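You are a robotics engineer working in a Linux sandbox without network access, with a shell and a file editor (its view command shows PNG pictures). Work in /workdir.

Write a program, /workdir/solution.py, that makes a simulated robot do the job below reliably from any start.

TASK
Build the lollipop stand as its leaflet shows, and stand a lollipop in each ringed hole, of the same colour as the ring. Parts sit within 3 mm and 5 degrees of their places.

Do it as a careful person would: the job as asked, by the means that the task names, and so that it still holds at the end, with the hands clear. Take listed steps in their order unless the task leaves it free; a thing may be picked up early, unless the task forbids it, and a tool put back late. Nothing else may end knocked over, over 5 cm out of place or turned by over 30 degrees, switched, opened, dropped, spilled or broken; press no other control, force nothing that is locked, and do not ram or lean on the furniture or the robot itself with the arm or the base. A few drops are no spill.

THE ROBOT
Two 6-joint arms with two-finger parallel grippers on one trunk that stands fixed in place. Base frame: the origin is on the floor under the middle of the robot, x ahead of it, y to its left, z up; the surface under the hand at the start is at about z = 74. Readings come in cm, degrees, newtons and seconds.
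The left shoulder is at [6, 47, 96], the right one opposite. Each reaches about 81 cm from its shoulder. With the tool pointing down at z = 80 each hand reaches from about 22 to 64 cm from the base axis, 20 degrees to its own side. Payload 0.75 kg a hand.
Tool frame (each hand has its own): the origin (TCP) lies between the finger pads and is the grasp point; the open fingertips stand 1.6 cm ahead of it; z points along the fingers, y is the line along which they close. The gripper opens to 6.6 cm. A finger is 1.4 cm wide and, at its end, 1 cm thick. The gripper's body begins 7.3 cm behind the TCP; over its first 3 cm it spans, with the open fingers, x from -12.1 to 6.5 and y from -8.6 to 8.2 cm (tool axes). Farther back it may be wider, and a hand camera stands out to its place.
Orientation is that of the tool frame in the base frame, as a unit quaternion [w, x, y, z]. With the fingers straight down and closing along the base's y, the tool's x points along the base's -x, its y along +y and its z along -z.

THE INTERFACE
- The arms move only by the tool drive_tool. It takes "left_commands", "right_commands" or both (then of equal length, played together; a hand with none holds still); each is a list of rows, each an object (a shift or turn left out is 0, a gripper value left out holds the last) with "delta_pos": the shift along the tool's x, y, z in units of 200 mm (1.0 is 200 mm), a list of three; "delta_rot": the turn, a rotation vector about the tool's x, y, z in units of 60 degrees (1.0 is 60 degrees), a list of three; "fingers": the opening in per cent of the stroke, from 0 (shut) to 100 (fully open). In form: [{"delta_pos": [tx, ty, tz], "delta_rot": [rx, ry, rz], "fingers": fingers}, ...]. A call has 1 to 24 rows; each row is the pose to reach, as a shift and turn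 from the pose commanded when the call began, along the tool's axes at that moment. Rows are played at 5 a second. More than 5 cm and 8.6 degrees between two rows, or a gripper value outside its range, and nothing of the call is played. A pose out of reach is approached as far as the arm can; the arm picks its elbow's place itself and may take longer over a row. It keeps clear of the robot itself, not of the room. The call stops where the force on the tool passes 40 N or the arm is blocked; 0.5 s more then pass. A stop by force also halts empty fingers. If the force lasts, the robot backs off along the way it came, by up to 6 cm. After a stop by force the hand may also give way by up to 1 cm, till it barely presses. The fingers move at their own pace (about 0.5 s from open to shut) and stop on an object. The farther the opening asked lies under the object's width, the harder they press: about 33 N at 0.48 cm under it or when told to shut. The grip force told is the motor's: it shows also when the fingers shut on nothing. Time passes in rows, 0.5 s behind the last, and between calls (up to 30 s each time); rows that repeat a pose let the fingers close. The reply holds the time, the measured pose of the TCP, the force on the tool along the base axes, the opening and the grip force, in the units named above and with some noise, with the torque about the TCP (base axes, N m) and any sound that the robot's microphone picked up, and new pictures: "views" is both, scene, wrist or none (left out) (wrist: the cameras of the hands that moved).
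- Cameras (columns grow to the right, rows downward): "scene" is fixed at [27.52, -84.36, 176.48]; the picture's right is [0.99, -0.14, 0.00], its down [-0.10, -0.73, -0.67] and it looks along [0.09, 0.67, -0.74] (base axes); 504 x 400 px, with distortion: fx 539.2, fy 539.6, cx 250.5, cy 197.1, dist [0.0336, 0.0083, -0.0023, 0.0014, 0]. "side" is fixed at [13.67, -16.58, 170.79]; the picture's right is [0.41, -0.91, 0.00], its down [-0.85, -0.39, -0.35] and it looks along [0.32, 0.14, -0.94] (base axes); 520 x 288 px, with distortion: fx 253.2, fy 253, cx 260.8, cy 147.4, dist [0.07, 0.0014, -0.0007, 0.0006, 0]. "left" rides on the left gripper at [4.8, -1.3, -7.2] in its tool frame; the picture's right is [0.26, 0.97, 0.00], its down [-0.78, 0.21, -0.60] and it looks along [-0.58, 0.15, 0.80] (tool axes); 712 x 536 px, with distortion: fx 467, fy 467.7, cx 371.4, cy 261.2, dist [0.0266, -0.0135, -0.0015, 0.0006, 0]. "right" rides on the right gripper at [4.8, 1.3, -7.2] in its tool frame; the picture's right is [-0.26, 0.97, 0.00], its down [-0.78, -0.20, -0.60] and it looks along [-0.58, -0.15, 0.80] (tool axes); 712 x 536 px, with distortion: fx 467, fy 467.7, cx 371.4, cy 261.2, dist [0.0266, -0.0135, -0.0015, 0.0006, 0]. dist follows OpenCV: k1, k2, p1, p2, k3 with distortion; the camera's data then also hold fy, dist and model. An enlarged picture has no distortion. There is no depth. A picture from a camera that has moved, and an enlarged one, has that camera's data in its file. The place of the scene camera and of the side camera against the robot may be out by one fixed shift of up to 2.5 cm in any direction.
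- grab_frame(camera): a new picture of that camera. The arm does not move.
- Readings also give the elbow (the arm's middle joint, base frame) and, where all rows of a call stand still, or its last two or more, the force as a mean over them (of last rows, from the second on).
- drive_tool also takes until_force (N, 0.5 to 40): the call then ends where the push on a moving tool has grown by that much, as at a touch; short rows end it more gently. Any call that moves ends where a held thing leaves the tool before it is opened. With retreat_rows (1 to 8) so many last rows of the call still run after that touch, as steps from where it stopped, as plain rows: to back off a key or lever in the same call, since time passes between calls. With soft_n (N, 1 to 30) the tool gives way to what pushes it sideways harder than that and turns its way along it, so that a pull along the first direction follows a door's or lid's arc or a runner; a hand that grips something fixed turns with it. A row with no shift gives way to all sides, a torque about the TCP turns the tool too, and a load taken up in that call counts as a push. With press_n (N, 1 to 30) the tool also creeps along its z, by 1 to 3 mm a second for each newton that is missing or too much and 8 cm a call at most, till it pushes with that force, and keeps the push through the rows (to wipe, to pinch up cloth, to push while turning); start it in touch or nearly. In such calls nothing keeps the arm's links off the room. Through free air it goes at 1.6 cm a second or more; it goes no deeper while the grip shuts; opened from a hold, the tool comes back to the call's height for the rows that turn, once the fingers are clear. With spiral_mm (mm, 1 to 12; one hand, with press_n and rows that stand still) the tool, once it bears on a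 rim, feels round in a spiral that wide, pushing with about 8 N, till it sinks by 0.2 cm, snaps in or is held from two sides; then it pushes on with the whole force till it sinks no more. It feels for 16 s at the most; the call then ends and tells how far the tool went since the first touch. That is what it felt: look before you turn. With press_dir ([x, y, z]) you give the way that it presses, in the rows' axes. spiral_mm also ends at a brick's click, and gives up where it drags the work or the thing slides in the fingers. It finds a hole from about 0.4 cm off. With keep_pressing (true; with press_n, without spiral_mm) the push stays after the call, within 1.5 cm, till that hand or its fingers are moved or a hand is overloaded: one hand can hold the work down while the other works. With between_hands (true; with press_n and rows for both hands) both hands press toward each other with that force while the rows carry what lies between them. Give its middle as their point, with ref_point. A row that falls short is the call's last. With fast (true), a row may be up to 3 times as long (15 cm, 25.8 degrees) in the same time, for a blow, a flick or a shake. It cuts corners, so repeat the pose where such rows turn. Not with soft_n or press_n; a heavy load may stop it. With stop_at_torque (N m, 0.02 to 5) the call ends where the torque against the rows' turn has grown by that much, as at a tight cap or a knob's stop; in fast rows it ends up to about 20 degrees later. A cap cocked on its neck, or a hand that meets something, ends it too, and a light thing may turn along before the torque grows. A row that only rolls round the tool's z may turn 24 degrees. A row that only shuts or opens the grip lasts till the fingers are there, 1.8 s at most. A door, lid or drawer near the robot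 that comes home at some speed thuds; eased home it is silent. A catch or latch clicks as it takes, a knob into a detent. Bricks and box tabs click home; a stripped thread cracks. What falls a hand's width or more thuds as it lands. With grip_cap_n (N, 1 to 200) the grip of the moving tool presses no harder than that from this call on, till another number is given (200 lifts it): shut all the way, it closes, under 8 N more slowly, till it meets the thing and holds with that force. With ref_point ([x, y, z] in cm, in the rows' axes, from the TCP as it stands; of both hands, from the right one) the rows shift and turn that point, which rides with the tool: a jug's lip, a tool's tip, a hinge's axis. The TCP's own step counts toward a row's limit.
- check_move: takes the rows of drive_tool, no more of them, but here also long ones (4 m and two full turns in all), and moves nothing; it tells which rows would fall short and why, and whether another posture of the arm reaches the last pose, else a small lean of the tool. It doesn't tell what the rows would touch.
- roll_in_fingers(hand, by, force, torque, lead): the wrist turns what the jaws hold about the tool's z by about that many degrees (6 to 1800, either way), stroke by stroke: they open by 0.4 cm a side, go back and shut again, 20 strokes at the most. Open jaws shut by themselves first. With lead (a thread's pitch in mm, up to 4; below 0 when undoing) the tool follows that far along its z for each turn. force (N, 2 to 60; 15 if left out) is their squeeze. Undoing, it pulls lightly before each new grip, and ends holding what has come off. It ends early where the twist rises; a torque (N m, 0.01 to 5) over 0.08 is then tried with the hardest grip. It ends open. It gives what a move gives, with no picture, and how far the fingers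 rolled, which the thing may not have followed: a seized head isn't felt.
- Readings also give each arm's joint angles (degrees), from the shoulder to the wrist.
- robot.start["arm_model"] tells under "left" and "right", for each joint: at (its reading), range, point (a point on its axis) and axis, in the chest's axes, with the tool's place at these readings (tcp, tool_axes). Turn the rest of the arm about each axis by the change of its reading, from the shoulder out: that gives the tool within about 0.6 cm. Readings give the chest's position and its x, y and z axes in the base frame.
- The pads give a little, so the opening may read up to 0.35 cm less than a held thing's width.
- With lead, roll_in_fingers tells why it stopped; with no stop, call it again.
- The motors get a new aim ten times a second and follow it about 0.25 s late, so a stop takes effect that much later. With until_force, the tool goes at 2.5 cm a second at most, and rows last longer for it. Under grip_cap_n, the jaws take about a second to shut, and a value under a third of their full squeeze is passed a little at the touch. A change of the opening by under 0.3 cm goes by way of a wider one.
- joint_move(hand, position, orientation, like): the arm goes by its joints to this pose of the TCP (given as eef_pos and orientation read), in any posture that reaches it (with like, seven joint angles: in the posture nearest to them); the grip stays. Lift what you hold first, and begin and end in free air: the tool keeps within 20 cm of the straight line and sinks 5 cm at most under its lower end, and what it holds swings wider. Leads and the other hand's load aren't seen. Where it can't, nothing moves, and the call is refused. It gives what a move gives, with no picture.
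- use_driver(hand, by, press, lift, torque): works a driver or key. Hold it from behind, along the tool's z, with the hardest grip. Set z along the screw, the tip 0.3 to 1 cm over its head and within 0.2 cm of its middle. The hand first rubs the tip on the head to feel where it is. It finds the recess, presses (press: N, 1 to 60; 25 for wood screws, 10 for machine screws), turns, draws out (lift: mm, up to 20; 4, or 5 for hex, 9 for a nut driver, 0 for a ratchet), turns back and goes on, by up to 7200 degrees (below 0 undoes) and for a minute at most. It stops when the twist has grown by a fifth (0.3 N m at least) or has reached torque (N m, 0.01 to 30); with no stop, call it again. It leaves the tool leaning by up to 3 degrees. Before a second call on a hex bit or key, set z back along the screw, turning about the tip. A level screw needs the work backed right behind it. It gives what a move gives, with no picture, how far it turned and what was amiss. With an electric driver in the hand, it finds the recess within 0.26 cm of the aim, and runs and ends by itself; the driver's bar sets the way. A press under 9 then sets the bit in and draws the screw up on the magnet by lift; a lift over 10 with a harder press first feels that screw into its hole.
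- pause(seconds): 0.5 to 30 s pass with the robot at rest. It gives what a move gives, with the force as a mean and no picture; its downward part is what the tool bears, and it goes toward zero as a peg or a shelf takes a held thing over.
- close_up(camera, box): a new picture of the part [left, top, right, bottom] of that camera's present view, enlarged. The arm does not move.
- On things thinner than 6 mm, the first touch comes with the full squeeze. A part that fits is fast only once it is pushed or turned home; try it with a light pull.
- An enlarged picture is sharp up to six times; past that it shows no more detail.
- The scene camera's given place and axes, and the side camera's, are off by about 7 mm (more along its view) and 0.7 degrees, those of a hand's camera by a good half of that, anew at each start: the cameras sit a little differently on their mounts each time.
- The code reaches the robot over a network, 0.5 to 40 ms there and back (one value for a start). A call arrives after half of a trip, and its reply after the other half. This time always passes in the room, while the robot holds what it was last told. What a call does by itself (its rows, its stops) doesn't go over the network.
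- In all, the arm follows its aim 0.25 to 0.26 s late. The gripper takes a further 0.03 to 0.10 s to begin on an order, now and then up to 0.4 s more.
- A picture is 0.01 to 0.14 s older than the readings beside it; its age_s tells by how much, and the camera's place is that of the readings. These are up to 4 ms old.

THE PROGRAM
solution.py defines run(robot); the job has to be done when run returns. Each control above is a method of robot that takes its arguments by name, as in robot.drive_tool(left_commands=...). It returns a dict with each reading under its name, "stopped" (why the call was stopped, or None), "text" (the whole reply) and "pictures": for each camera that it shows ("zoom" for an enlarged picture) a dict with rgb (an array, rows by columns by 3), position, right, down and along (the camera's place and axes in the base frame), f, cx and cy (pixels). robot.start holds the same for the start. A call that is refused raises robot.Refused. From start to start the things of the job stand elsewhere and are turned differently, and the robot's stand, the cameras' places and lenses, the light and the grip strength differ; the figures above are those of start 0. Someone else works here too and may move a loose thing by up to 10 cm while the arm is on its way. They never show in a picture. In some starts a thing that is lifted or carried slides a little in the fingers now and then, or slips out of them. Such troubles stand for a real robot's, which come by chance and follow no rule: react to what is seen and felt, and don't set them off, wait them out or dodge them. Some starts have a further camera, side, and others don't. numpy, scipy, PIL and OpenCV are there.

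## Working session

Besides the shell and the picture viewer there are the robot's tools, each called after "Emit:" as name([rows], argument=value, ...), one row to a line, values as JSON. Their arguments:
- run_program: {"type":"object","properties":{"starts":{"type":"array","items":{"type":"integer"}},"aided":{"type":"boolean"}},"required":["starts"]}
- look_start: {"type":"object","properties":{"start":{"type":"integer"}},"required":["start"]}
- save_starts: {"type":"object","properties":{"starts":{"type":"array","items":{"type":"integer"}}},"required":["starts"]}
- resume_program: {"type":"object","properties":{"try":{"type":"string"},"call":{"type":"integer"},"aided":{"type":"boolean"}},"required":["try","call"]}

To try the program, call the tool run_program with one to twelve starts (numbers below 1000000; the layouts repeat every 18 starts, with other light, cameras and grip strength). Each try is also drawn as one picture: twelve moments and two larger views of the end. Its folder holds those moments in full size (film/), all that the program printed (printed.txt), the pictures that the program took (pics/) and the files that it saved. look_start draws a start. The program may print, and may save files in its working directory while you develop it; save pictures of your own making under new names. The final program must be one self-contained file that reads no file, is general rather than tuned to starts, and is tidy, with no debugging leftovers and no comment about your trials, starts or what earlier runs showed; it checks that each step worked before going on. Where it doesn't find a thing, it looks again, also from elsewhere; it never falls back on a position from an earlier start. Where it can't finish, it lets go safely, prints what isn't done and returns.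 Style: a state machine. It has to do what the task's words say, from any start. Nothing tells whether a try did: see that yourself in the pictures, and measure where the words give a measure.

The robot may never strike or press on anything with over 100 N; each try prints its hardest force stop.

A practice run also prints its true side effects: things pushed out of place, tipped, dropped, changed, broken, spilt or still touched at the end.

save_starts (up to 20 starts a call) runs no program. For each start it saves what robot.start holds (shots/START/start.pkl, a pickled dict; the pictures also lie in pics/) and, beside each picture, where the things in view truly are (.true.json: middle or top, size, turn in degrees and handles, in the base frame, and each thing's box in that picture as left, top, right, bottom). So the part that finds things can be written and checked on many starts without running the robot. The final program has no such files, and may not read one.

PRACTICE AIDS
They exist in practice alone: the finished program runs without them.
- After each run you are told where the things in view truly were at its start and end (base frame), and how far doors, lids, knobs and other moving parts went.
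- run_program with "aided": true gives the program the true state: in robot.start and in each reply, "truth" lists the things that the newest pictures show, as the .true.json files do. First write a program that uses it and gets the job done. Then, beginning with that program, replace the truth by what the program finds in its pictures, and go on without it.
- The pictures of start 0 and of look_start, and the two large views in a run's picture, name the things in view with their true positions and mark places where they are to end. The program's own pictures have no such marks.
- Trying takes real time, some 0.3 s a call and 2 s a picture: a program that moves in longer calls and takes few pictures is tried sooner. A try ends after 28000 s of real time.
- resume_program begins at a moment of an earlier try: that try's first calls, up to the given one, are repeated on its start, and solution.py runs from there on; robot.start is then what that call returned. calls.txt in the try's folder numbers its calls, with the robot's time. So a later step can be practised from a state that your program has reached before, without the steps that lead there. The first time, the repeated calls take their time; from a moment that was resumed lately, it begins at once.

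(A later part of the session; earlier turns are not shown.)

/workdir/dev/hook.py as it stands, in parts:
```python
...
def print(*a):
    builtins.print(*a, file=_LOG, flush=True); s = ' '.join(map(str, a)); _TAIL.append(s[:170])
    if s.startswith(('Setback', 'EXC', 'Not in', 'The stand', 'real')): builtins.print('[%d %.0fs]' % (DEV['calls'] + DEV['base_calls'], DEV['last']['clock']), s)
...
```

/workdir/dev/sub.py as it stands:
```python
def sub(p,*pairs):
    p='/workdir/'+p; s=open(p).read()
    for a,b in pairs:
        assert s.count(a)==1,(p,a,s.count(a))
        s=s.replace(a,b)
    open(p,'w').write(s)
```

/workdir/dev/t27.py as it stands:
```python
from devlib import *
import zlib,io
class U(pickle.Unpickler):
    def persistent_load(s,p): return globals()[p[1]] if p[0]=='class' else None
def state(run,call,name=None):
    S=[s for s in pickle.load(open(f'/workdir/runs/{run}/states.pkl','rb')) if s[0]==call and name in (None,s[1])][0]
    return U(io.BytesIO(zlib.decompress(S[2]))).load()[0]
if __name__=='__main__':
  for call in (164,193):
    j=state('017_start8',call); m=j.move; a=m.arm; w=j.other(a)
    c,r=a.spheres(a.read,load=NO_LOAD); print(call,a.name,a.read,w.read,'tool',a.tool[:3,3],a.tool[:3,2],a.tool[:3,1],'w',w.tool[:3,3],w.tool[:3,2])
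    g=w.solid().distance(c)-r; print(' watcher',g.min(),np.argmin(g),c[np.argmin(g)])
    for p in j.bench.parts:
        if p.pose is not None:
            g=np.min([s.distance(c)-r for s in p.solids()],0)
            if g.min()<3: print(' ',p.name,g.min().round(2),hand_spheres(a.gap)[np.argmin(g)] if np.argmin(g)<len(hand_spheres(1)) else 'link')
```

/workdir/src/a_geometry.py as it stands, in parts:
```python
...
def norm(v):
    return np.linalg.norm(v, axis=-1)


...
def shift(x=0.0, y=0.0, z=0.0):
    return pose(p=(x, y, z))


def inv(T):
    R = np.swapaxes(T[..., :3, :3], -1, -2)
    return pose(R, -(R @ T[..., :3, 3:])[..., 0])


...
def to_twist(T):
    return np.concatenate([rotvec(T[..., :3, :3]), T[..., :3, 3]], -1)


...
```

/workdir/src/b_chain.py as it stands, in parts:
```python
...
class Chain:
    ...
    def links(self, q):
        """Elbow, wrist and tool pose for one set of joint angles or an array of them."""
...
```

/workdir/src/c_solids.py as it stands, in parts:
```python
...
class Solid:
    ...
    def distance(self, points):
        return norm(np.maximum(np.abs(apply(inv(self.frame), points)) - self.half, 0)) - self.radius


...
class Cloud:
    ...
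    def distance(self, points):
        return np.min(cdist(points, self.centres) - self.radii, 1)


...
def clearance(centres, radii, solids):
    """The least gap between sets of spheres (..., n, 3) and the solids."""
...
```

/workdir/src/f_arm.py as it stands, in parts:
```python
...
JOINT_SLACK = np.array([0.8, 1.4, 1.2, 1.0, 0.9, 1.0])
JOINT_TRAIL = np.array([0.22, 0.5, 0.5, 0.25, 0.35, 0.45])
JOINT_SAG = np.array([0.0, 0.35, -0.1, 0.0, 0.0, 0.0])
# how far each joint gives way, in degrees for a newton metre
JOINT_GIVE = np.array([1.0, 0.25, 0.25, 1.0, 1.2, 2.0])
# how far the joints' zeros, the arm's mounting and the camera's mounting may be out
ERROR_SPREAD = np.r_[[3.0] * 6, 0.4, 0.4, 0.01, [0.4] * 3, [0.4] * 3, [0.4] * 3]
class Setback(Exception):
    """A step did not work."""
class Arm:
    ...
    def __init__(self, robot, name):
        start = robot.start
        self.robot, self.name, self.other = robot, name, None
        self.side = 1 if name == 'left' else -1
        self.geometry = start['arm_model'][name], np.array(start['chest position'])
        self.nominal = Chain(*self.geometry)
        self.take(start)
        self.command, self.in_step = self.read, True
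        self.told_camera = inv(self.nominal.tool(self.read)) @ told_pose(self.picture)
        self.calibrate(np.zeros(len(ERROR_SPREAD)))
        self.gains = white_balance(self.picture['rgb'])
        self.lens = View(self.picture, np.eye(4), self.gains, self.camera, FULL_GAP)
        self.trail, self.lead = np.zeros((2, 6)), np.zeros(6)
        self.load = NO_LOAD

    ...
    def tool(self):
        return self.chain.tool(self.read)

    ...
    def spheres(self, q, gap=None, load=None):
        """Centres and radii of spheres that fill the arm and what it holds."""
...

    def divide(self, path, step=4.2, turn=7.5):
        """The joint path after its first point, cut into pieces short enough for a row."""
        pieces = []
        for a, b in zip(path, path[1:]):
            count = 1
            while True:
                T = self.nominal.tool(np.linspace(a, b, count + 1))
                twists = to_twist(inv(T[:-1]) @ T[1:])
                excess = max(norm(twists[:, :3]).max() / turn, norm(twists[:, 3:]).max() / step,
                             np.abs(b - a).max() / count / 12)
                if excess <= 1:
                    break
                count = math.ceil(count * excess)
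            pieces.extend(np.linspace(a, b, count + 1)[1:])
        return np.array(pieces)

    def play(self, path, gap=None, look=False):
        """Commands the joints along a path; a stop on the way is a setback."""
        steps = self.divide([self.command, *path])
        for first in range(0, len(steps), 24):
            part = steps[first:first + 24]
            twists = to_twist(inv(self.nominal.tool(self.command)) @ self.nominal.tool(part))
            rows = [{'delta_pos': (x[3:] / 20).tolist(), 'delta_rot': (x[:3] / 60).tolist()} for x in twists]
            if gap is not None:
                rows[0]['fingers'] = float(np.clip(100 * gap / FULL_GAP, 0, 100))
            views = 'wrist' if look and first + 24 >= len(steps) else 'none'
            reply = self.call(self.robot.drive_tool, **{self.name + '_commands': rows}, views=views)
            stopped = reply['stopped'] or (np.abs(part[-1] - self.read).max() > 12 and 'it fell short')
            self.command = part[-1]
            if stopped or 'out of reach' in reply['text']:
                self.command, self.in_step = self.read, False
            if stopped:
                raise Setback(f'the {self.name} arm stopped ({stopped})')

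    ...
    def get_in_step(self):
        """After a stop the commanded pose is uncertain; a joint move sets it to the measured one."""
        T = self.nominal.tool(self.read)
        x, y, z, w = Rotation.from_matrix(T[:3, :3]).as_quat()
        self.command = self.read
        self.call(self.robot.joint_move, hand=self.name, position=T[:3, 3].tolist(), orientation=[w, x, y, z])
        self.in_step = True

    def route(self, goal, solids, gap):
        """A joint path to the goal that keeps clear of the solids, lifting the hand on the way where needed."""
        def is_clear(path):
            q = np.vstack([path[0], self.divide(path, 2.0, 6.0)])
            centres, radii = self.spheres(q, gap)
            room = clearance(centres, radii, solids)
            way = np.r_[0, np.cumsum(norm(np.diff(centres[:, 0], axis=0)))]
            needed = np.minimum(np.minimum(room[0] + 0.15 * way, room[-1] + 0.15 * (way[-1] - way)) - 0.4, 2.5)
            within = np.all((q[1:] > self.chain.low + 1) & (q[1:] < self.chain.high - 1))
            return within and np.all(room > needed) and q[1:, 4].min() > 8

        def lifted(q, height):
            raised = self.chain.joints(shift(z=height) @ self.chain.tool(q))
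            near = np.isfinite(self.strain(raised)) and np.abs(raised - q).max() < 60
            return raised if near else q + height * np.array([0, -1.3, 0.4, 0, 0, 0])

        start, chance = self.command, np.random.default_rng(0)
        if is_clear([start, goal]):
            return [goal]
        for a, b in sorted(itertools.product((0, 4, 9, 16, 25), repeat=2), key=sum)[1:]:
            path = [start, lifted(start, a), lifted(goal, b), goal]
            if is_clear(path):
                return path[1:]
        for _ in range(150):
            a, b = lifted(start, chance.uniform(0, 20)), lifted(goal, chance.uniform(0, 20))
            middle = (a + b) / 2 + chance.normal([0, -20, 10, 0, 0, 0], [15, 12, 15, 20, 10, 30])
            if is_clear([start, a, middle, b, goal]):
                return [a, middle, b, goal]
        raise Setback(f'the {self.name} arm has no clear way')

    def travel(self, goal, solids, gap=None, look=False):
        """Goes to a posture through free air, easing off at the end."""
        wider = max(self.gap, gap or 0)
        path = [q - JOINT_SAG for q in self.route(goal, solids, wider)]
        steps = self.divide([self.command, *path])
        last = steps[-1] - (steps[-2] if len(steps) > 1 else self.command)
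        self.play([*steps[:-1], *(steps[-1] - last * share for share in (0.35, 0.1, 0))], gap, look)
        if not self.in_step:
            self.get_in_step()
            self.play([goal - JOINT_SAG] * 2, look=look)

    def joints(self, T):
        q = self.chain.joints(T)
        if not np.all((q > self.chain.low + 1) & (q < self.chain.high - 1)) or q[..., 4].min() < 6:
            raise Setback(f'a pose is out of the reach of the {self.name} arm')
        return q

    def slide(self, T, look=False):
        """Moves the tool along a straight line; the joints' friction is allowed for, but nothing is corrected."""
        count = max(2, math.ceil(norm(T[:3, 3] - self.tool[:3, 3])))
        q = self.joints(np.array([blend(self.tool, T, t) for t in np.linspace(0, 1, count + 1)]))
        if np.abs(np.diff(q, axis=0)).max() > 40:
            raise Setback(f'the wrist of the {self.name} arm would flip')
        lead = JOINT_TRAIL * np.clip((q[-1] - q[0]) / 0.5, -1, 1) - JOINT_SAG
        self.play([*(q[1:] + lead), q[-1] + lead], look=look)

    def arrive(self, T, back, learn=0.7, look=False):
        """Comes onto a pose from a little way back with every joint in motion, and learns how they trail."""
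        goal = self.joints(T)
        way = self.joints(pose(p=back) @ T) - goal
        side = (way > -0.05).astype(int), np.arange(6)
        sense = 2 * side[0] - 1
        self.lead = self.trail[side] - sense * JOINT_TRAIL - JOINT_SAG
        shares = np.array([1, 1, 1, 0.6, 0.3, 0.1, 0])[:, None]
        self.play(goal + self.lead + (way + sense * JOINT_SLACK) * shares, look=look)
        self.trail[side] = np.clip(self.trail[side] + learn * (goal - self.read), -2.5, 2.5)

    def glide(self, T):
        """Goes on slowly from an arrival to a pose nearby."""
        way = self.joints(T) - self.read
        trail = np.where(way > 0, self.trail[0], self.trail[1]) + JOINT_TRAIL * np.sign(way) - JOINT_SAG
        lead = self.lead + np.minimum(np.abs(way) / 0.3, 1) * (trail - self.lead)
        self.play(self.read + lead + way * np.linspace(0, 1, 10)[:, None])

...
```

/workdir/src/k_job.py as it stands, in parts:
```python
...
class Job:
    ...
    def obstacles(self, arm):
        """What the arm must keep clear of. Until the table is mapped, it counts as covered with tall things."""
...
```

```bash
cd /workdir/dev; cat > t54.py <<'E'
from t27 import *
j=state('021_start57',264,'carry'); m=j.move; a=m.arm
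goal=a.joints(shift(z=2.5)@m.goal@inv(m.held)); S=j.obstacles(a)
print(a.command,a.read,goal)
for q in (a.command,a.read,goal):
    c,r=a.spheres(q); print([ (i,round(float(np.min(s.distance(c)-r)),1)) for i,s in enumerate(S) if np.min(s.distance(c)-r)<4])
q=np.linspace(a.command,goal,20); print(clearance(*a.spheres(q),S))
E
python3 t54.py; grep -A3 "insert" ../runs/021_start57/log.txt | grep -E "entry|half|insert" | cut -c1-150; grep "hover" ../runs/021_start57/log.txt | cut -c1-100; sed -n 75,250p ../src/g_finding.py
```

```text
[-35.42  33.44  81.11  -6.76  85.84  33.93] [-35.41  34.87  81.08  -6.85  85.93  34.36] [ -4.39  49.03  84.5  -72.19  41.68 113.56]
[(3, 3.8), (27, 1.9), (28, 2.9)]
[(3, 2.8), (27, 2.5), (28, 3.1)]
[(2, 2.5), (5, 2.6)]
[1.85 1.15 0.74 0.61 1.08 1.97 2.12 2.06 2.02 2.   1.98 1.95 1.89 1.95 2.63 0.82 0.04 1.64 2.53 2.5 ]
[75 243s] insert 
     entry off [0.03 0.04 1.31] turn [ 0.3 -0.1 -0.1] F [-1.1, -0.1, 4.1] dq [-0.29  0.63  0.28  0.05 -0.04  0.07] gap 1.83
     half off [-0.03 -0.1   0.55] turn [ 0.   0.4 -0.2] F [-1.0, -0.7, 1.7] dq [-0.2   0.51  0.35  0.11 -0.44 -0.21] gap 1.83
[96 296s] insert 
     entry off [ 0.09 -0.    1.27] turn [ 0.2 -0.1  0.2] F [-0.7, 0.6, 2.2] dq [-0.16  0.58  0.38 -0.21 -0.09  0.17] gap 1.85
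     half off [ 0.08 -0.05  0.62] turn [ 0.2 -0.1  0.1] F [0.2, -1.0, 1.5] dq [-0.13  0.62  0.2  -0.22  0.06  0.12] gap 1.85
[119 350s] insert 
     entry off [ 0.03  0.01  1.14 -0.    0.01  1.1 ] turn [ 0.1  0.2 -0.1] F [0.0, 0.6, -0.5] dq [-0.28  0.27  0.41  0.18 -0.14 -0.29] gap 4.73
     half off [ 0.04 -0.03  0.51 -0.01 -0.03  0.47] turn [ 0.1  0.2 -0.2] F [0.8, 0.5, -0.3] dq [-0.25  0.32  0.25  0.18 -0.03 -0.29] gap 4.73
[141 400s] insert 
     entry off [ 0.01 -0.09  1.07  0.02 -0.09  1.06] turn [-0.1 -0.1 -0.1] F [0.3, 0.4, 1.3] dq [-0.25  0.57 -0.04  0.15  0.1  -0.15] gap 0.25
     half off [ 0.09 -0.05  0.55  0.1  -0.05  0.55] turn [-0.1 -0.1 -0.1] F [1.0, 0.8, 1.2] dq [-0.22  0.41  0.34  0.2  -0.08 -0.28] gap 0.25
[160 437s] insert 
     entry off [-0.05 -0.    1.01] turn [ 0.1  0.2 -0.1] F [0.5, -0.9, 1.0] dq [-0.26 -0.18  1.02  0.17 -0.38 -0.7 ] gap 2.6
     half off [-0.07  0.02  0.66] turn [ 0.1  0.3 -0.1] F [1.0, -0.4, 0.5] dq [-0.28 -0.2   0.97  0.3  -0.33 -0.71] gap 2.6
[178 478s] insert 
     entry off [0.05 0.01 0.98] turn [-0.1 -0.2  0.2] F [0.8, 0.5, 0.2] dq [-0.34 -0.09  0.73 -0.11 -0.38 -0.12] gap 2.6
     half off [-0.01  0.04  0.71] turn [ 0.2 -0.   0.1] F [-0.9, 1.1, 1.0] dq [-0.29 -0.07  0.77  0.16 -0.42 -0.62] gap 2.6
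[195 519s] insert 
     entry off [ 0.07 -0.    1.09] turn [ 0.2 -0.2 -0.2] F [-0.3, -0.6, 0.7] dq [-0.41  0.14  0.58 -0.16 -0.27 -0.49] gap 2.56
     half off [ 0.02 -0.04  0.74] turn [ 0.3 -0.2 -0.3] F [0.2, -0.4, 0.8] dq [-0.35  0.03  0.56 -0.24 -0.27 -0.43] gap 2.56
[215 565s] insert 
     entry off [ 0.07 -0.03  1.02] turn [-0.2 -0.2 -0. ] F [-1.3, -2.9, 1.7] dq [-0.22  0.03  0.1   0.55 -0.48  0.46] gap 2.6
     half off [ 0.07 -0.03  0.74] turn [-0.2 -0.1 -0. ] F [-2.1, -3.8, 1.2] dq [-0.17  0.08  0.08  0.47 -0.37  0.53] gap 2.6
[232 606s] insert 
     entry off [ 0.   -0.05  1.14] turn [ 0.  -0.2 -0.3] F [-0.6, -4.0, 0.5] dq [-0.22  0.12  0.02  0.56 -0.32  0.23] gap 2.58
     half off [ 0.01 -0.05  0.82] turn [-0.  -0.2 -0.2] F [-1.5, -5.1, 1.6] dq [-0.23  0.06  0.02  0.61 -0.27  0.26] gap 2.58
[248 644s] insert 
     entry off [-0.06 -0.04  1.08] turn [ 0.1 -0.1 -0.2] F [-0.7, 2.3, 0.9] dq [-0.46  0.29 -0.32 -0.02  0.3  -0.74] gap 2.59
     half off [-0.07 -0.03  0.92] turn [ 0.1 -0.2 -0. ] F [0.1, 2.2, 1.5] dq [-0.33  0.42 -0.33  0.46  0.22 -1.11] gap 2.59
     hover off [ 0.04 -0.08  2.02] turn [-0.1  0.2  0.2] F [0.5, 0.5, 1.4] dq [-0.28  0.32  0.54  0.
     hover off [-0.14  0.06  2.03] turn [ 0.2  0.3 -0.1] F [-0.4, 0.4, 0.9] dq [-0.26  0.47  0.25 -0
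     hover off [-0.08 -0.02  2.06] turn [-0.1  0.1 -0.1] F [-0.3, -0.4, 0.6] dq [-0.32  0.45  0.29 -
     hover off [-0.1   0.03  2.06 -0.01  0.03  2.02] turn [0.2 0.1 0.3] F [0.1, -0.2, -0.4] dq [-0.3
     hover off [ 0.13 -0.03  1.86  0.14 -0.03  1.86] turn [ 0.  -0.3 -0.2] F [0.6, 1.0, 0.9] dq [-0.
     hover off [-0.01 -0.05  2.16  0.   -0.05  2.15] turn [-0.1 -0.  -0.1] F [-0.1, 1.3, 0.0] dq [-0
     hover off [0.09 0.05 1.87] turn [ 0.3 -0.1  0.1] F [0.6, -0.9, 1.4] dq [-0.28 -0.34  1.19 -0.01
     hover off [ 0.07 -0.01  2.16] turn [-0.  -0.3 -0.2] F [0.5, -0.8, 0.2] dq [-0.35  0.12  0.59 -0
     hover off [ 0.05 -0.02  2.08] turn [ 0.2 -0.4 -0.1] F [0.6, -0.7, 1.1] dq [-0.35  0.11  0.58 -0
     hover off [0.02 0.01 2.08] turn [ 0.  0. -0.] F [-0.7, -3.4, 1.5] dq [-0.22  0.28 -0.07  0.34 -
     hover off [ 0.03 -0.09  1.86] turn [-0.4  0.1  0. ] F [-0.7, -1.9, 0.0] dq [-0.21 -0.03  0.07  
     hover off [ 0.03 -0.06  2.02] turn [-0.1  0.  -0.4] F [-0.9, 1.6, 1.4] dq [-0.56  0.22 -0.28 -0
            alike[seen] = likeness(*tints, colour)
            total, count = total + alike.sum(0), count + seen.sum(0)
        return np.float32(total / (count + 0.5 * len(heights)))

    def picture(self, height):
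        """The median colour of each cell, and the cells that no view shows."""
        layers = []
        for view in self.views:
            colours, seen = view.colours_at(self.points + height * UP)
            seen &= angle_between(view.at[:3, 3] - self.points, UP) < 52
            layers.append(np.where(seen[..., None], colours, np.nan))
        layers = np.sort(layers, 0)
        picture = np.take_along_axis(layers, np.sum(np.isfinite(layers), 0)[None] // 2, 0)[0]
        return np.where(np.isnan(picture), np.nanmedian(picture, (0, 1)), picture), np.isnan(picture[..., 0])

    def matches(self, shares, length, width, rounding, count):
        """The best places (cell, angle) of an oblong with rounded corners whose shares exceed those around it."""
        half = math.ceil(math.hypot(length, width)) + 6
        offsets = np.stack(np.meshgrid(*[np.arange(-half, half + 1) / 2] * 2), -1)
        angles = np.arange(0, 180, min(40 / length, 5) if length > 2 * rounding else 180)
        responses = []
        for angle in angles:
            beyond = np.abs(offsets @ rz(angle)[:2, :2]) - np.array([length, width]) / 2 + rounding
            outside = norm(np.maximum(beyond, 0)) - rounding
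            inner, outer = outside <= 0, (outside > 0.7 * rounding) & (outside < 0.7 * rounding + 1.5)
            responses.append(cv2.filter2D(shares, -1, inner / inner.sum() - outer / outer.sum(),
                                          borderType=cv2.BORDER_CONSTANT))
        best, turns, found = np.max(responses, 0), np.argmax(responses, 0), []
        for _ in range(count):
            _, value, _, cell = cv2.minMaxLoc(best)
            if value > 0.15:
                found.append((cell, angles[turns[cell[::-1]]]))
            cv2.circle(best, cell, 6, 0, -1)
        return found

    def strokes(self, colour, heights, length, width, count):
        return self.matches(self.share_of(colour, heights), length, width, width / 2, count)

    def clutter(self, known):
        """Solids for the holders, the leaflet and other bulky things, and a flat one for all that is not bare table."""
        picture, unseen = self.picture(1.5)
        level, coloured = picture.mean(-1) / np.median(picture.mean(-1)), hue_saturation(picture)[1] > 0.28
        darkness, holders = np.clip((0.8 - level) / 0.25, 0, 1 - 0.7 * coloured), []
        for size in HOLDERS:
            for cell, angle in self.matches(darkness, *size[:2], 0, 1):
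                holders.append(Solid(self.place(cell, angle, size[2] / 2), np.array(size) / 2 + [0.1, 0.1, 0]))
                darkness[holders[-1].distance(self.points) < 1] = 0
        apart = clearance(self.points[..., None, :], 0, known) > 3
        bulky = Relief(self.frame, smoothed(smoothed((unseen | coloured) & apart, 1, 4), 9, 6), 4.5)
        marked = Relief(self.frame, (unseen | smoothed((level < 0.7) | coloured, 5, 1)) & apart, 0)
        return [*holders, bulky, self.leaflet()], marked

    def leaflet(self):
        """The leaning leaflet, found by the foot and sides of its creamy paper; else a wall across the back."""
        picture, _ = self.picture(0.2)
        warmth = np.float32((picture[..., 0] - picture[..., 2]) / picture.mean(-1))
        sideways, backward = (np.clip((np.roll(warmth, -2, k) - np.roll(warmth, 2, k)) / 0.04, -1, 1) for k in (0, 1))
        cells, first = round(LEAFLET_WIDTH), round(0.6 * warmth.shape[1])
        side = np.roll(cv2.blur(sideways, (12, 3)), -8, 1)
        scores = cv2.blur(backward, (3, 2 * cells)) + 0.15 * (np.roll(side, cells, 0) - np.roll(side, -cells, 0))
        _, best, _, (column, row) = cv2.minMaxLoc(scores[:, first:-14])
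        if best < 0.5:
            return block(self.place((first + 8, 0), 0), (0, 60), (-50, 150), (0, 27))
        foot, half = self.place((first + column - 1, row), 0), LEAFLET_WIDTH / 2 + 0.5
        return block(foot @ pose(ry(LEAFLET_LEAN)), (0, 30), (-half, half), (0, 31))


def disc(diameter):
    return cv2.getStructuringElement(cv2.MORPH_ELLIPSE, (round(2 * diameter) | 1,) * 2)


def grown(mask, margin):
    return cv2.dilate(np.uint8(mask), disc(2 * margin)) > 0


def smoothed(mask, hole, speck):
    """A table mask without the holes and the specks of up to these widths."""
    closed = cv2.morphologyEx(np.uint8(mask), cv2.MORPH_CLOSE, disc(hole))
    return cv2.morphologyEx(closed, cv2.MORPH_OPEN, disc(speck)) > 0


def find_sign(sign, table):
    """Finds the sign standing upright."""
    fits = []
    for cell, angle in table.strokes('print', (3.5, 5, 6.5, 11.8), 2 * sign.half_width, 1.2, 14):
        guess = table.place(cell, angle - 90, 2.3)
        views = showing(table.views, apply(guess, (0, 0, 7)), 8)
        if views:
            fits.append(fit_outline(sign.outline, views, guess, doubt((0.5, 2, 5), (0.7, 1, 0.3)), (20, 12, 8, 5, 3)))
    fits = [fit for fit in fits if sign.is_seen(fit) and fit.share('top', 'side', 'foot') > 0.6]
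    return max(fits, key=Fit.matched, default=NOT_FOUND)


def find_post(post, table, is_free):
    """Finds a post that stands in a hole or lies on the table."""
    guesses = [table.place(cell, 0, 2.2 + post.half) for cell, _ in table.strokes('wood', (4, 6, 8), 2, 2, 6)]
    guesses += [table.place(cell, angle, height) @ pose(ry(90))
                for height in (1, 3.3) for cell, angle in table.strokes('wood', (height,), 8, 2, 3)]
    fits = []
    for guess in guesses:
        views = showing(table.views, guess[:3, 3], 6)
        if views and is_free(guess[:3, 3]):
            turn = (1, 1, 0.01) if guess[2, 2] > 0.9 else (8, 3, 0.01)
            fits.append(fit_outline(post.outline, views, guess, doubt(turn, 0.7), (16, 10, 6, 4, 3)))
    return max(filter(post.is_seen, fits), key=Fit.share, default=NOT_FOUND)


def resting_stick(lollipop, views, head):
    """The likeliest direction of the stick of a lollipop at rest, and the evidence for it."""
    lowest = math.degrees(math.asin(min((head[2] - TABLE - lollipop.stick_radius) / lollipop.length, 1)))
    azimuth, dip = grid(np.arange(0, 360, 2.5), np.arange(lowest, -7, -3))
    directions = (rz(azimuth) @ ry(dip))[..., 0]
    neck, stick = lollipop.stick_evidence(views, head, directions, 0.42)
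    evidence = stick * (0.3 + neck) + 0.2 * (dip == lowest) + 0.3 * (dip == 90)
    return directions[np.argmax(evidence)], evidence.max()


def find_lollipop(lollipop, table, is_free):
    """Finds a lollipop at rest by its round head, at any height where one may lie or stand, and by its stick."""
    tried, best = [], (0, NOT_FOUND)
    for height in (1.35, 3.6, 8.1, 12.7, 17.4):
        for cell, _ in table.strokes(lollipop.colour, (height,), 2.4, 2.4, 8 if height < 10 else 3):
            guess = table.place(cell, 0, height)
            views = showing(table.views, guess[:3, 3], 6)
            if not views or not is_free(guess[:3, 3]):
                continue
            fit = fit_outline(lollipop.head_outline, views, guess, doubt(0.01, (0.7, 0.7, 1)), (16, 10, 6, 4, 3))
            head = fit.pose[:3, 3].copy()
            rise = head[2] - TABLE - lollipop.resting[2, 3]
            if not lollipop.is_seen(fit) or not is_free(head) or rise < -1 or any(norm(head - p) < 0.7 for p in tried):
                continue
            tried.append(fit.pose[:3, 3])
            head[2] -= rise * (rise < 0.6)
            direction, evidence = resting_stick(lollipop, views, head)
            score = fit.share() * evidence * min(len(views), 3) ** 0.5 * (0.6 if height > 10 else 1)
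            dev_print('      ?', lollipop.colour, head, direction, '%.2f %.2f' % (fit.share(), evidence), len(views))
            if evidence > 0.4 and score > best[0]:
                guess = pose(rz(heading(direction)) @ ry(-angle_between(direction, -UP)), head)
                spreads = ((3, 0.5, 0.01), (0.05, 0.3, 0.3)) if rise < 0.6 else ((2, 2, 0.01), 0.3)
                best = score, fit_outline(lollipop.outline, views, guess, doubt(*spreads), (4, 3, 2))
    return best[1]


def calibrate(arms, sightings, base):
    """Fits the arms' errors and the base's pose to its poses in the cameras; returns it and each view's misfit."""
    count = len(ERROR_SPREAD)
    groups = []
    for arm in arms:
        own = [(view, fit) for view, fit in sightings if view.arm == arm.name]
        spreads = [np.linalg.inv(fit.information) + np.diag([0.15] * 3 + [0.03] * 3) ** 2 for _, fit in own]
        groups.append((np.array([view.joints for view, _ in own]).reshape(-1, 6),
                       np.array([fit.pose for _, fit in own]).reshape(-1, 4, 4),
                       np.array([np.linalg.inv(np.linalg.cholesky(s)) for s in spreads]).reshape(-1, 6, 6)))

    def placed(x):
        return base @ pose(rz(x[-1]), x[-4:-1])

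    def misfits(x):
        rows = []
        for i, (arm, (q, seen, weights)) in enumerate(zip(arms, groups)):
            arm.calibrate(x[i * count:(i + 1) * count] * ERROR_SPREAD)
            if len(q):
                twists = to_twist(inv(arm.chain.tool(q) @ arm.camera @ seen) @ placed(x))
                rows.append((weights @ twists[..., None])[..., 0])
        return np.vstack(rows)

    def residuals(x):
        misses = misfits(x).ravel()
        return np.r_[misses / (1 + (misses / 3) ** 2) ** 0.25, x[:-4], (placed(x)[2, 3] - TABLE - Base.size[2]) / 0.3]

    x = least_squares(residuals, np.r_[np.concatenate([arm.errors / ERROR_SPREAD for arm in arms]), [0] * 4]).x
    return placed(x), np.sqrt(np.mean(misfits(x) ** 2, 1))
```

```bash
cd /workdir/dev; cat ../src/a_geometry.py; python3 - <<'E'
from sub import sub
sub('src/f_arm.py',
("""JOINT_SAG = np.array([0.0, 0.35, -0.1, 0.0, 0.0, 0.0])
# how far each joint gives way, in degrees for a newton metre
JOINT_GIVE = np.array([1.0, 0.25, 0.25, 1.0, 1.2, 2.0])
""","""# how far each joint gives way, in degrees for a newton metre, and the weights it bears at elbow, wrist and tool
JOINT_GIVE = np.array([1.0, 0.25, 0.25, 1.0, 1.2, 2.0])
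WEIGHTS = np.array([6.6, 5.1, 1.7])
"""),
("""        self.trail, self.lead = np.zeros((2, 6)), np.zeros(6)
""","""        self.trail, self.lead, self.sense = np.zeros((2, 6)), np.zeros(6), np.ones(6)
"""),
("""    def divide(self, path, step=4.2, turn=7.5):""",
"""    def order_for(self, q):
        \"\"\"The tool pose to command so that the joints, sagging under the arm's weight, come to rest at q.\"\"\"
        elbow, wrist, T = self.nominal.links(q[..., None, :] + 0.01 * np.eye(7, 6))
        energy = np.stack([elbow[..., 2], wrist[..., 2], T[..., 2, 3]], -1) @ WEIGHTS / 100
        return self.nominal.tool(q + JOINT_GIVE * (energy[..., :6] - energy[..., 6:]) / math.radians(0.01))

    def divide(self, path, step=4.2, turn=7.5):"""),
("to_twist(inv(self.nominal.tool(self.command)) @ self.nominal.tool(part))","to_twist(inv(self.order_for(self.command)) @ self.order_for(part))"),
("""sets it to the measured one.\"\"\"
        T = self.nominal.tool(self.read)
""","""sets it anew.\"\"\"
        T = self.order_for(self.read)
"""),
("""        def is_clear(path):
            q = np.vstack([path[0], self.divide(path, 2.0, 6.0)])
            centres, radii = self.spheres(q, gap)
            room = clearance(centres, radii, solids)
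            way = np.r_[0, np.cumsum(norm(np.diff(centres[:, 0], axis=0)))]
            needed = np.minimum(np.minimum(room[0] + 0.15 * way, room[-1] + 0.15 * (way[-1] - way)) - 0.4, 2.5)
            within = np.all((q[1:] > self.chain.low + 1) & (q[1:] < self.chain.high - 1))
            return within and np.all(room > needed) and q[1:, 4].min() > 8

""","""        def tightness(path):
            \"\"\"By how much a path lacks the room that is wished for; infinite if it would touch something.\"\"\"
            q = np.vstack([path[0], self.divide(path, 2.0, 6.0)])
            centres, radii = self.spheres(q, gap)
            room = clearance(centres, radii, solids)
            way = np.r_[0, np.cumsum(norm(np.diff(centres[:, 0], axis=0)))]
            wished = np.minimum(np.minimum(room[0] + 0.15 * way, room[-1] + 0.15 * (way[-1] - way)) - 0.4, 2.5)
            within = np.all((q[1:] > self.chain.low + 1) & (q[1:] < self.chain.high - 1)) and q[1:, 4].min() > 8
            return np.max(wished - room) if within and np.all(room > np.minimum(wished, 0.3)) else np.inf

"""),
("""        start, chance = self.command, np.random.default_rng(0)
        if is_clear([start, goal]):
            return [goal]
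        for a, b in sorted(itertools.product((0, 4, 9, 16, 25), repeat=2), key=sum)[1:]:
            path = [start, lifted(start, a), lifted(goal, b), goal]
            if is_clear(path):
                return path[1:]
        for _ in range(150):
            a, b = lifted(start, chance.uniform(0, 20)), lifted(goal, chance.uniform(0, 20))
            middle = (a + b) / 2 + chance.normal([0, -20, 10, 0, 0, 0], [15, 12, 15, 20, 10, 30])
            if is_clear([start, a, middle, b, goal]):
                return [a, middle, b, goal]
        raise Setback(f'the {self.name} arm has no clear way')
""","""        def paths():
            yield [goal]
            for a, b in sorted(itertools.product((0, 4, 9, 16, 25), repeat=2), key=sum)[1:]:
                yield [lifted(self.command, a), lifted(goal, b), goal]
            for _ in range(150):
                a, b = lifted(self.command, chance.uniform(0, 20)), lifted(goal, chance.uniform(0, 20))
                yield [a, (a + b) / 2 + chance.normal([0, -20, 10, 0, 0, 0], [15, 12, 15, 20, 10, 30]), b, goal]

        chance, tried = np.random.default_rng(0), []
        for path in paths():
            tried.append((tightness([self.command, *path]), path))
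            if tried[-1][0] <= 0:
                break
        lack, path = min(tried, key=lambda entry: entry[0])
        if not np.isfinite(lack):
            raise Setback(f'the {self.name} arm has no clear way')
        return path
"""),
("""        wider = max(self.gap, gap or 0)
        path = [q - JOINT_SAG for q in self.route(goal, solids, wider)]
        steps = self.divide([self.command, *path])
""","""        steps = self.divide([self.command, *self.route(goal, solids, max(self.gap, gap or 0))])
"""),
("self.play([goal - JOINT_SAG] * 2, look=look)","self.play([goal] * 2, look=look)"),
("/ 0.5, -1, 1) - JOINT_SAG","/ 0.5, -1, 1)"),
("""        side = (way > -0.05).astype(int), np.arange(6)
        sense = 2 * side[0] - 1
        self.lead = self.trail[side] - sense * JOINT_TRAIL - JOINT_SAG
""","""        self.sense = np.where(np.abs(way) > 0.2, np.sign(way), self.sense)
        side = (self.sense > 0).astype(int), np.arange(6)
        self.lead = self.trail[side] - self.sense * JOINT_TRAIL
"""),
("(way + sense * JOINT_SLACK)","(way + self.sense * JOINT_SLACK)"),
("JOINT_TRAIL * np.sign(way) - JOINT_SAG","JOINT_TRAIL * np.sign(way)"),
)
E
grep -n SAG ../src/*.py
```

```text
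"""Builds the lollipop stand and stands a lollipop in each ringed hole.

Lengths are in cm, angles in degrees, and a pose is a 4 x 4 matrix.
"""
import contextlib
import copy
import itertools
import math
from dataclasses import dataclass, field

import cv2
import numpy as np
from scipy.optimize import least_squares
from scipy.spatial.distance import cdist
from scipy.spatial.transform import Rotation


# ---------------------------------------------------------------- geometry

UP = np.array([0.0, 0.0, 1.0])


def norm(v):
    return np.linalg.norm(v, axis=-1)


def unit(v):
    v = np.asarray(v, float)
    return v / np.maximum(norm(v), 1e-12)[..., None]


def rot(vector):
    """Rotation matrix of a rotation vector."""
    return cv2.Rodrigues(np.radians(np.asarray(vector, float)))[0]


def rotvec(R):
    return np.degrees(Rotation.from_matrix(R).as_rotvec())


def about_axis(axis, angles):
    """Rotations about a coordinate axis, for one angle or an array of them."""
    angles = np.radians(angles)
    i, j = (axis + 1) % 3, (axis + 2) % 3
    R = np.zeros(np.shape(angles) + (3, 3))
    R[..., axis, axis] = 1
    R[..., i, i] = R[..., j, j] = np.cos(angles)
    R[..., j, i] = np.sin(angles)
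    R[..., i, j] = -R[..., j, i]
    return R


def rx(angles):
    return about_axis(0, angles)


def ry(angles):
    return about_axis(1, angles)


def rz(angles):
    return about_axis(2, angles)


def pose(R=np.eye(3), p=(0, 0, 0)):
    T = np.zeros(np.broadcast_shapes(np.shape(R)[:-2], np.shape(p)[:-1]) + (4, 4))
    T[..., :3, :3], T[..., :3, 3], T[..., 3, 3] = R, p, 1
    return T


def shift(x=0.0, y=0.0, z=0.0):
    return pose(p=(x, y, z))


def inv(T):
    R = np.swapaxes(T[..., :3, :3], -1, -2)
    return pose(R, -(R @ T[..., :3, 3:])[..., 0])


def apply(T, points):
    """Points moved by a pose; with several poses, one set of points for each."""
    offset = T[:3, 3] if T.ndim == 2 else T[..., None, :3, 3]
    return np.asarray(points, float) @ np.swapaxes(T[..., :3, :3], -1, -2) + offset


def from_twist(x):
    return pose(rot(x[:3]), x[3:6])


def to_twist(T):
    return np.concatenate([rotvec(T[..., :3, :3]), T[..., :3, 3]], -1)


def angle_between(a, b):
    return np.degrees(np.arccos(np.clip(np.sum(unit(a) * unit(b), -1), -1, 1)))


def wrap(angle):
    return (angle + 180) % 360 - 180


def heading(v):
    v = np.asarray(v)
    return np.degrees(np.arctan2(v[..., 1], v[..., 0]))


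def turn_onto(a, b):
    """The smallest rotation that takes direction a to direction b."""
    axis = np.cross(a, b)
    if norm(axis) < 1e-9:
        axis = np.cross(a, np.eye(3)[np.argmin(np.abs(a))])
    return rot(unit(axis) * angle_between(a, b))


def levelled(T):
    """The same pose with its z axis set upright."""
    return pose(turn_onto(T[:3, 2], UP) @ T[:3, :3], T[:3, 3])


def blend(A, B, t):
    R = A[:3, :3] @ rot(t * rotvec(A[:3, :3].T @ B[:3, :3]))
    return pose(R, A[:3, 3] + t * (B[:3, 3] - A[:3, 3]))


def grid(*ranges):
    """Every combination of the values, as one flat array for each range."""
    return [values.ravel() for values in np.meshgrid(*ranges, indexing='ij')]


def tool_axes(azimuth, lean, roll=0.0):
    """Fingers leaning from straight down toward the azimuth; roll 0 has the camera underneath."""
    return rz(azimuth) @ ry(180 - np.asarray(lean)) @ rz(roll)
```

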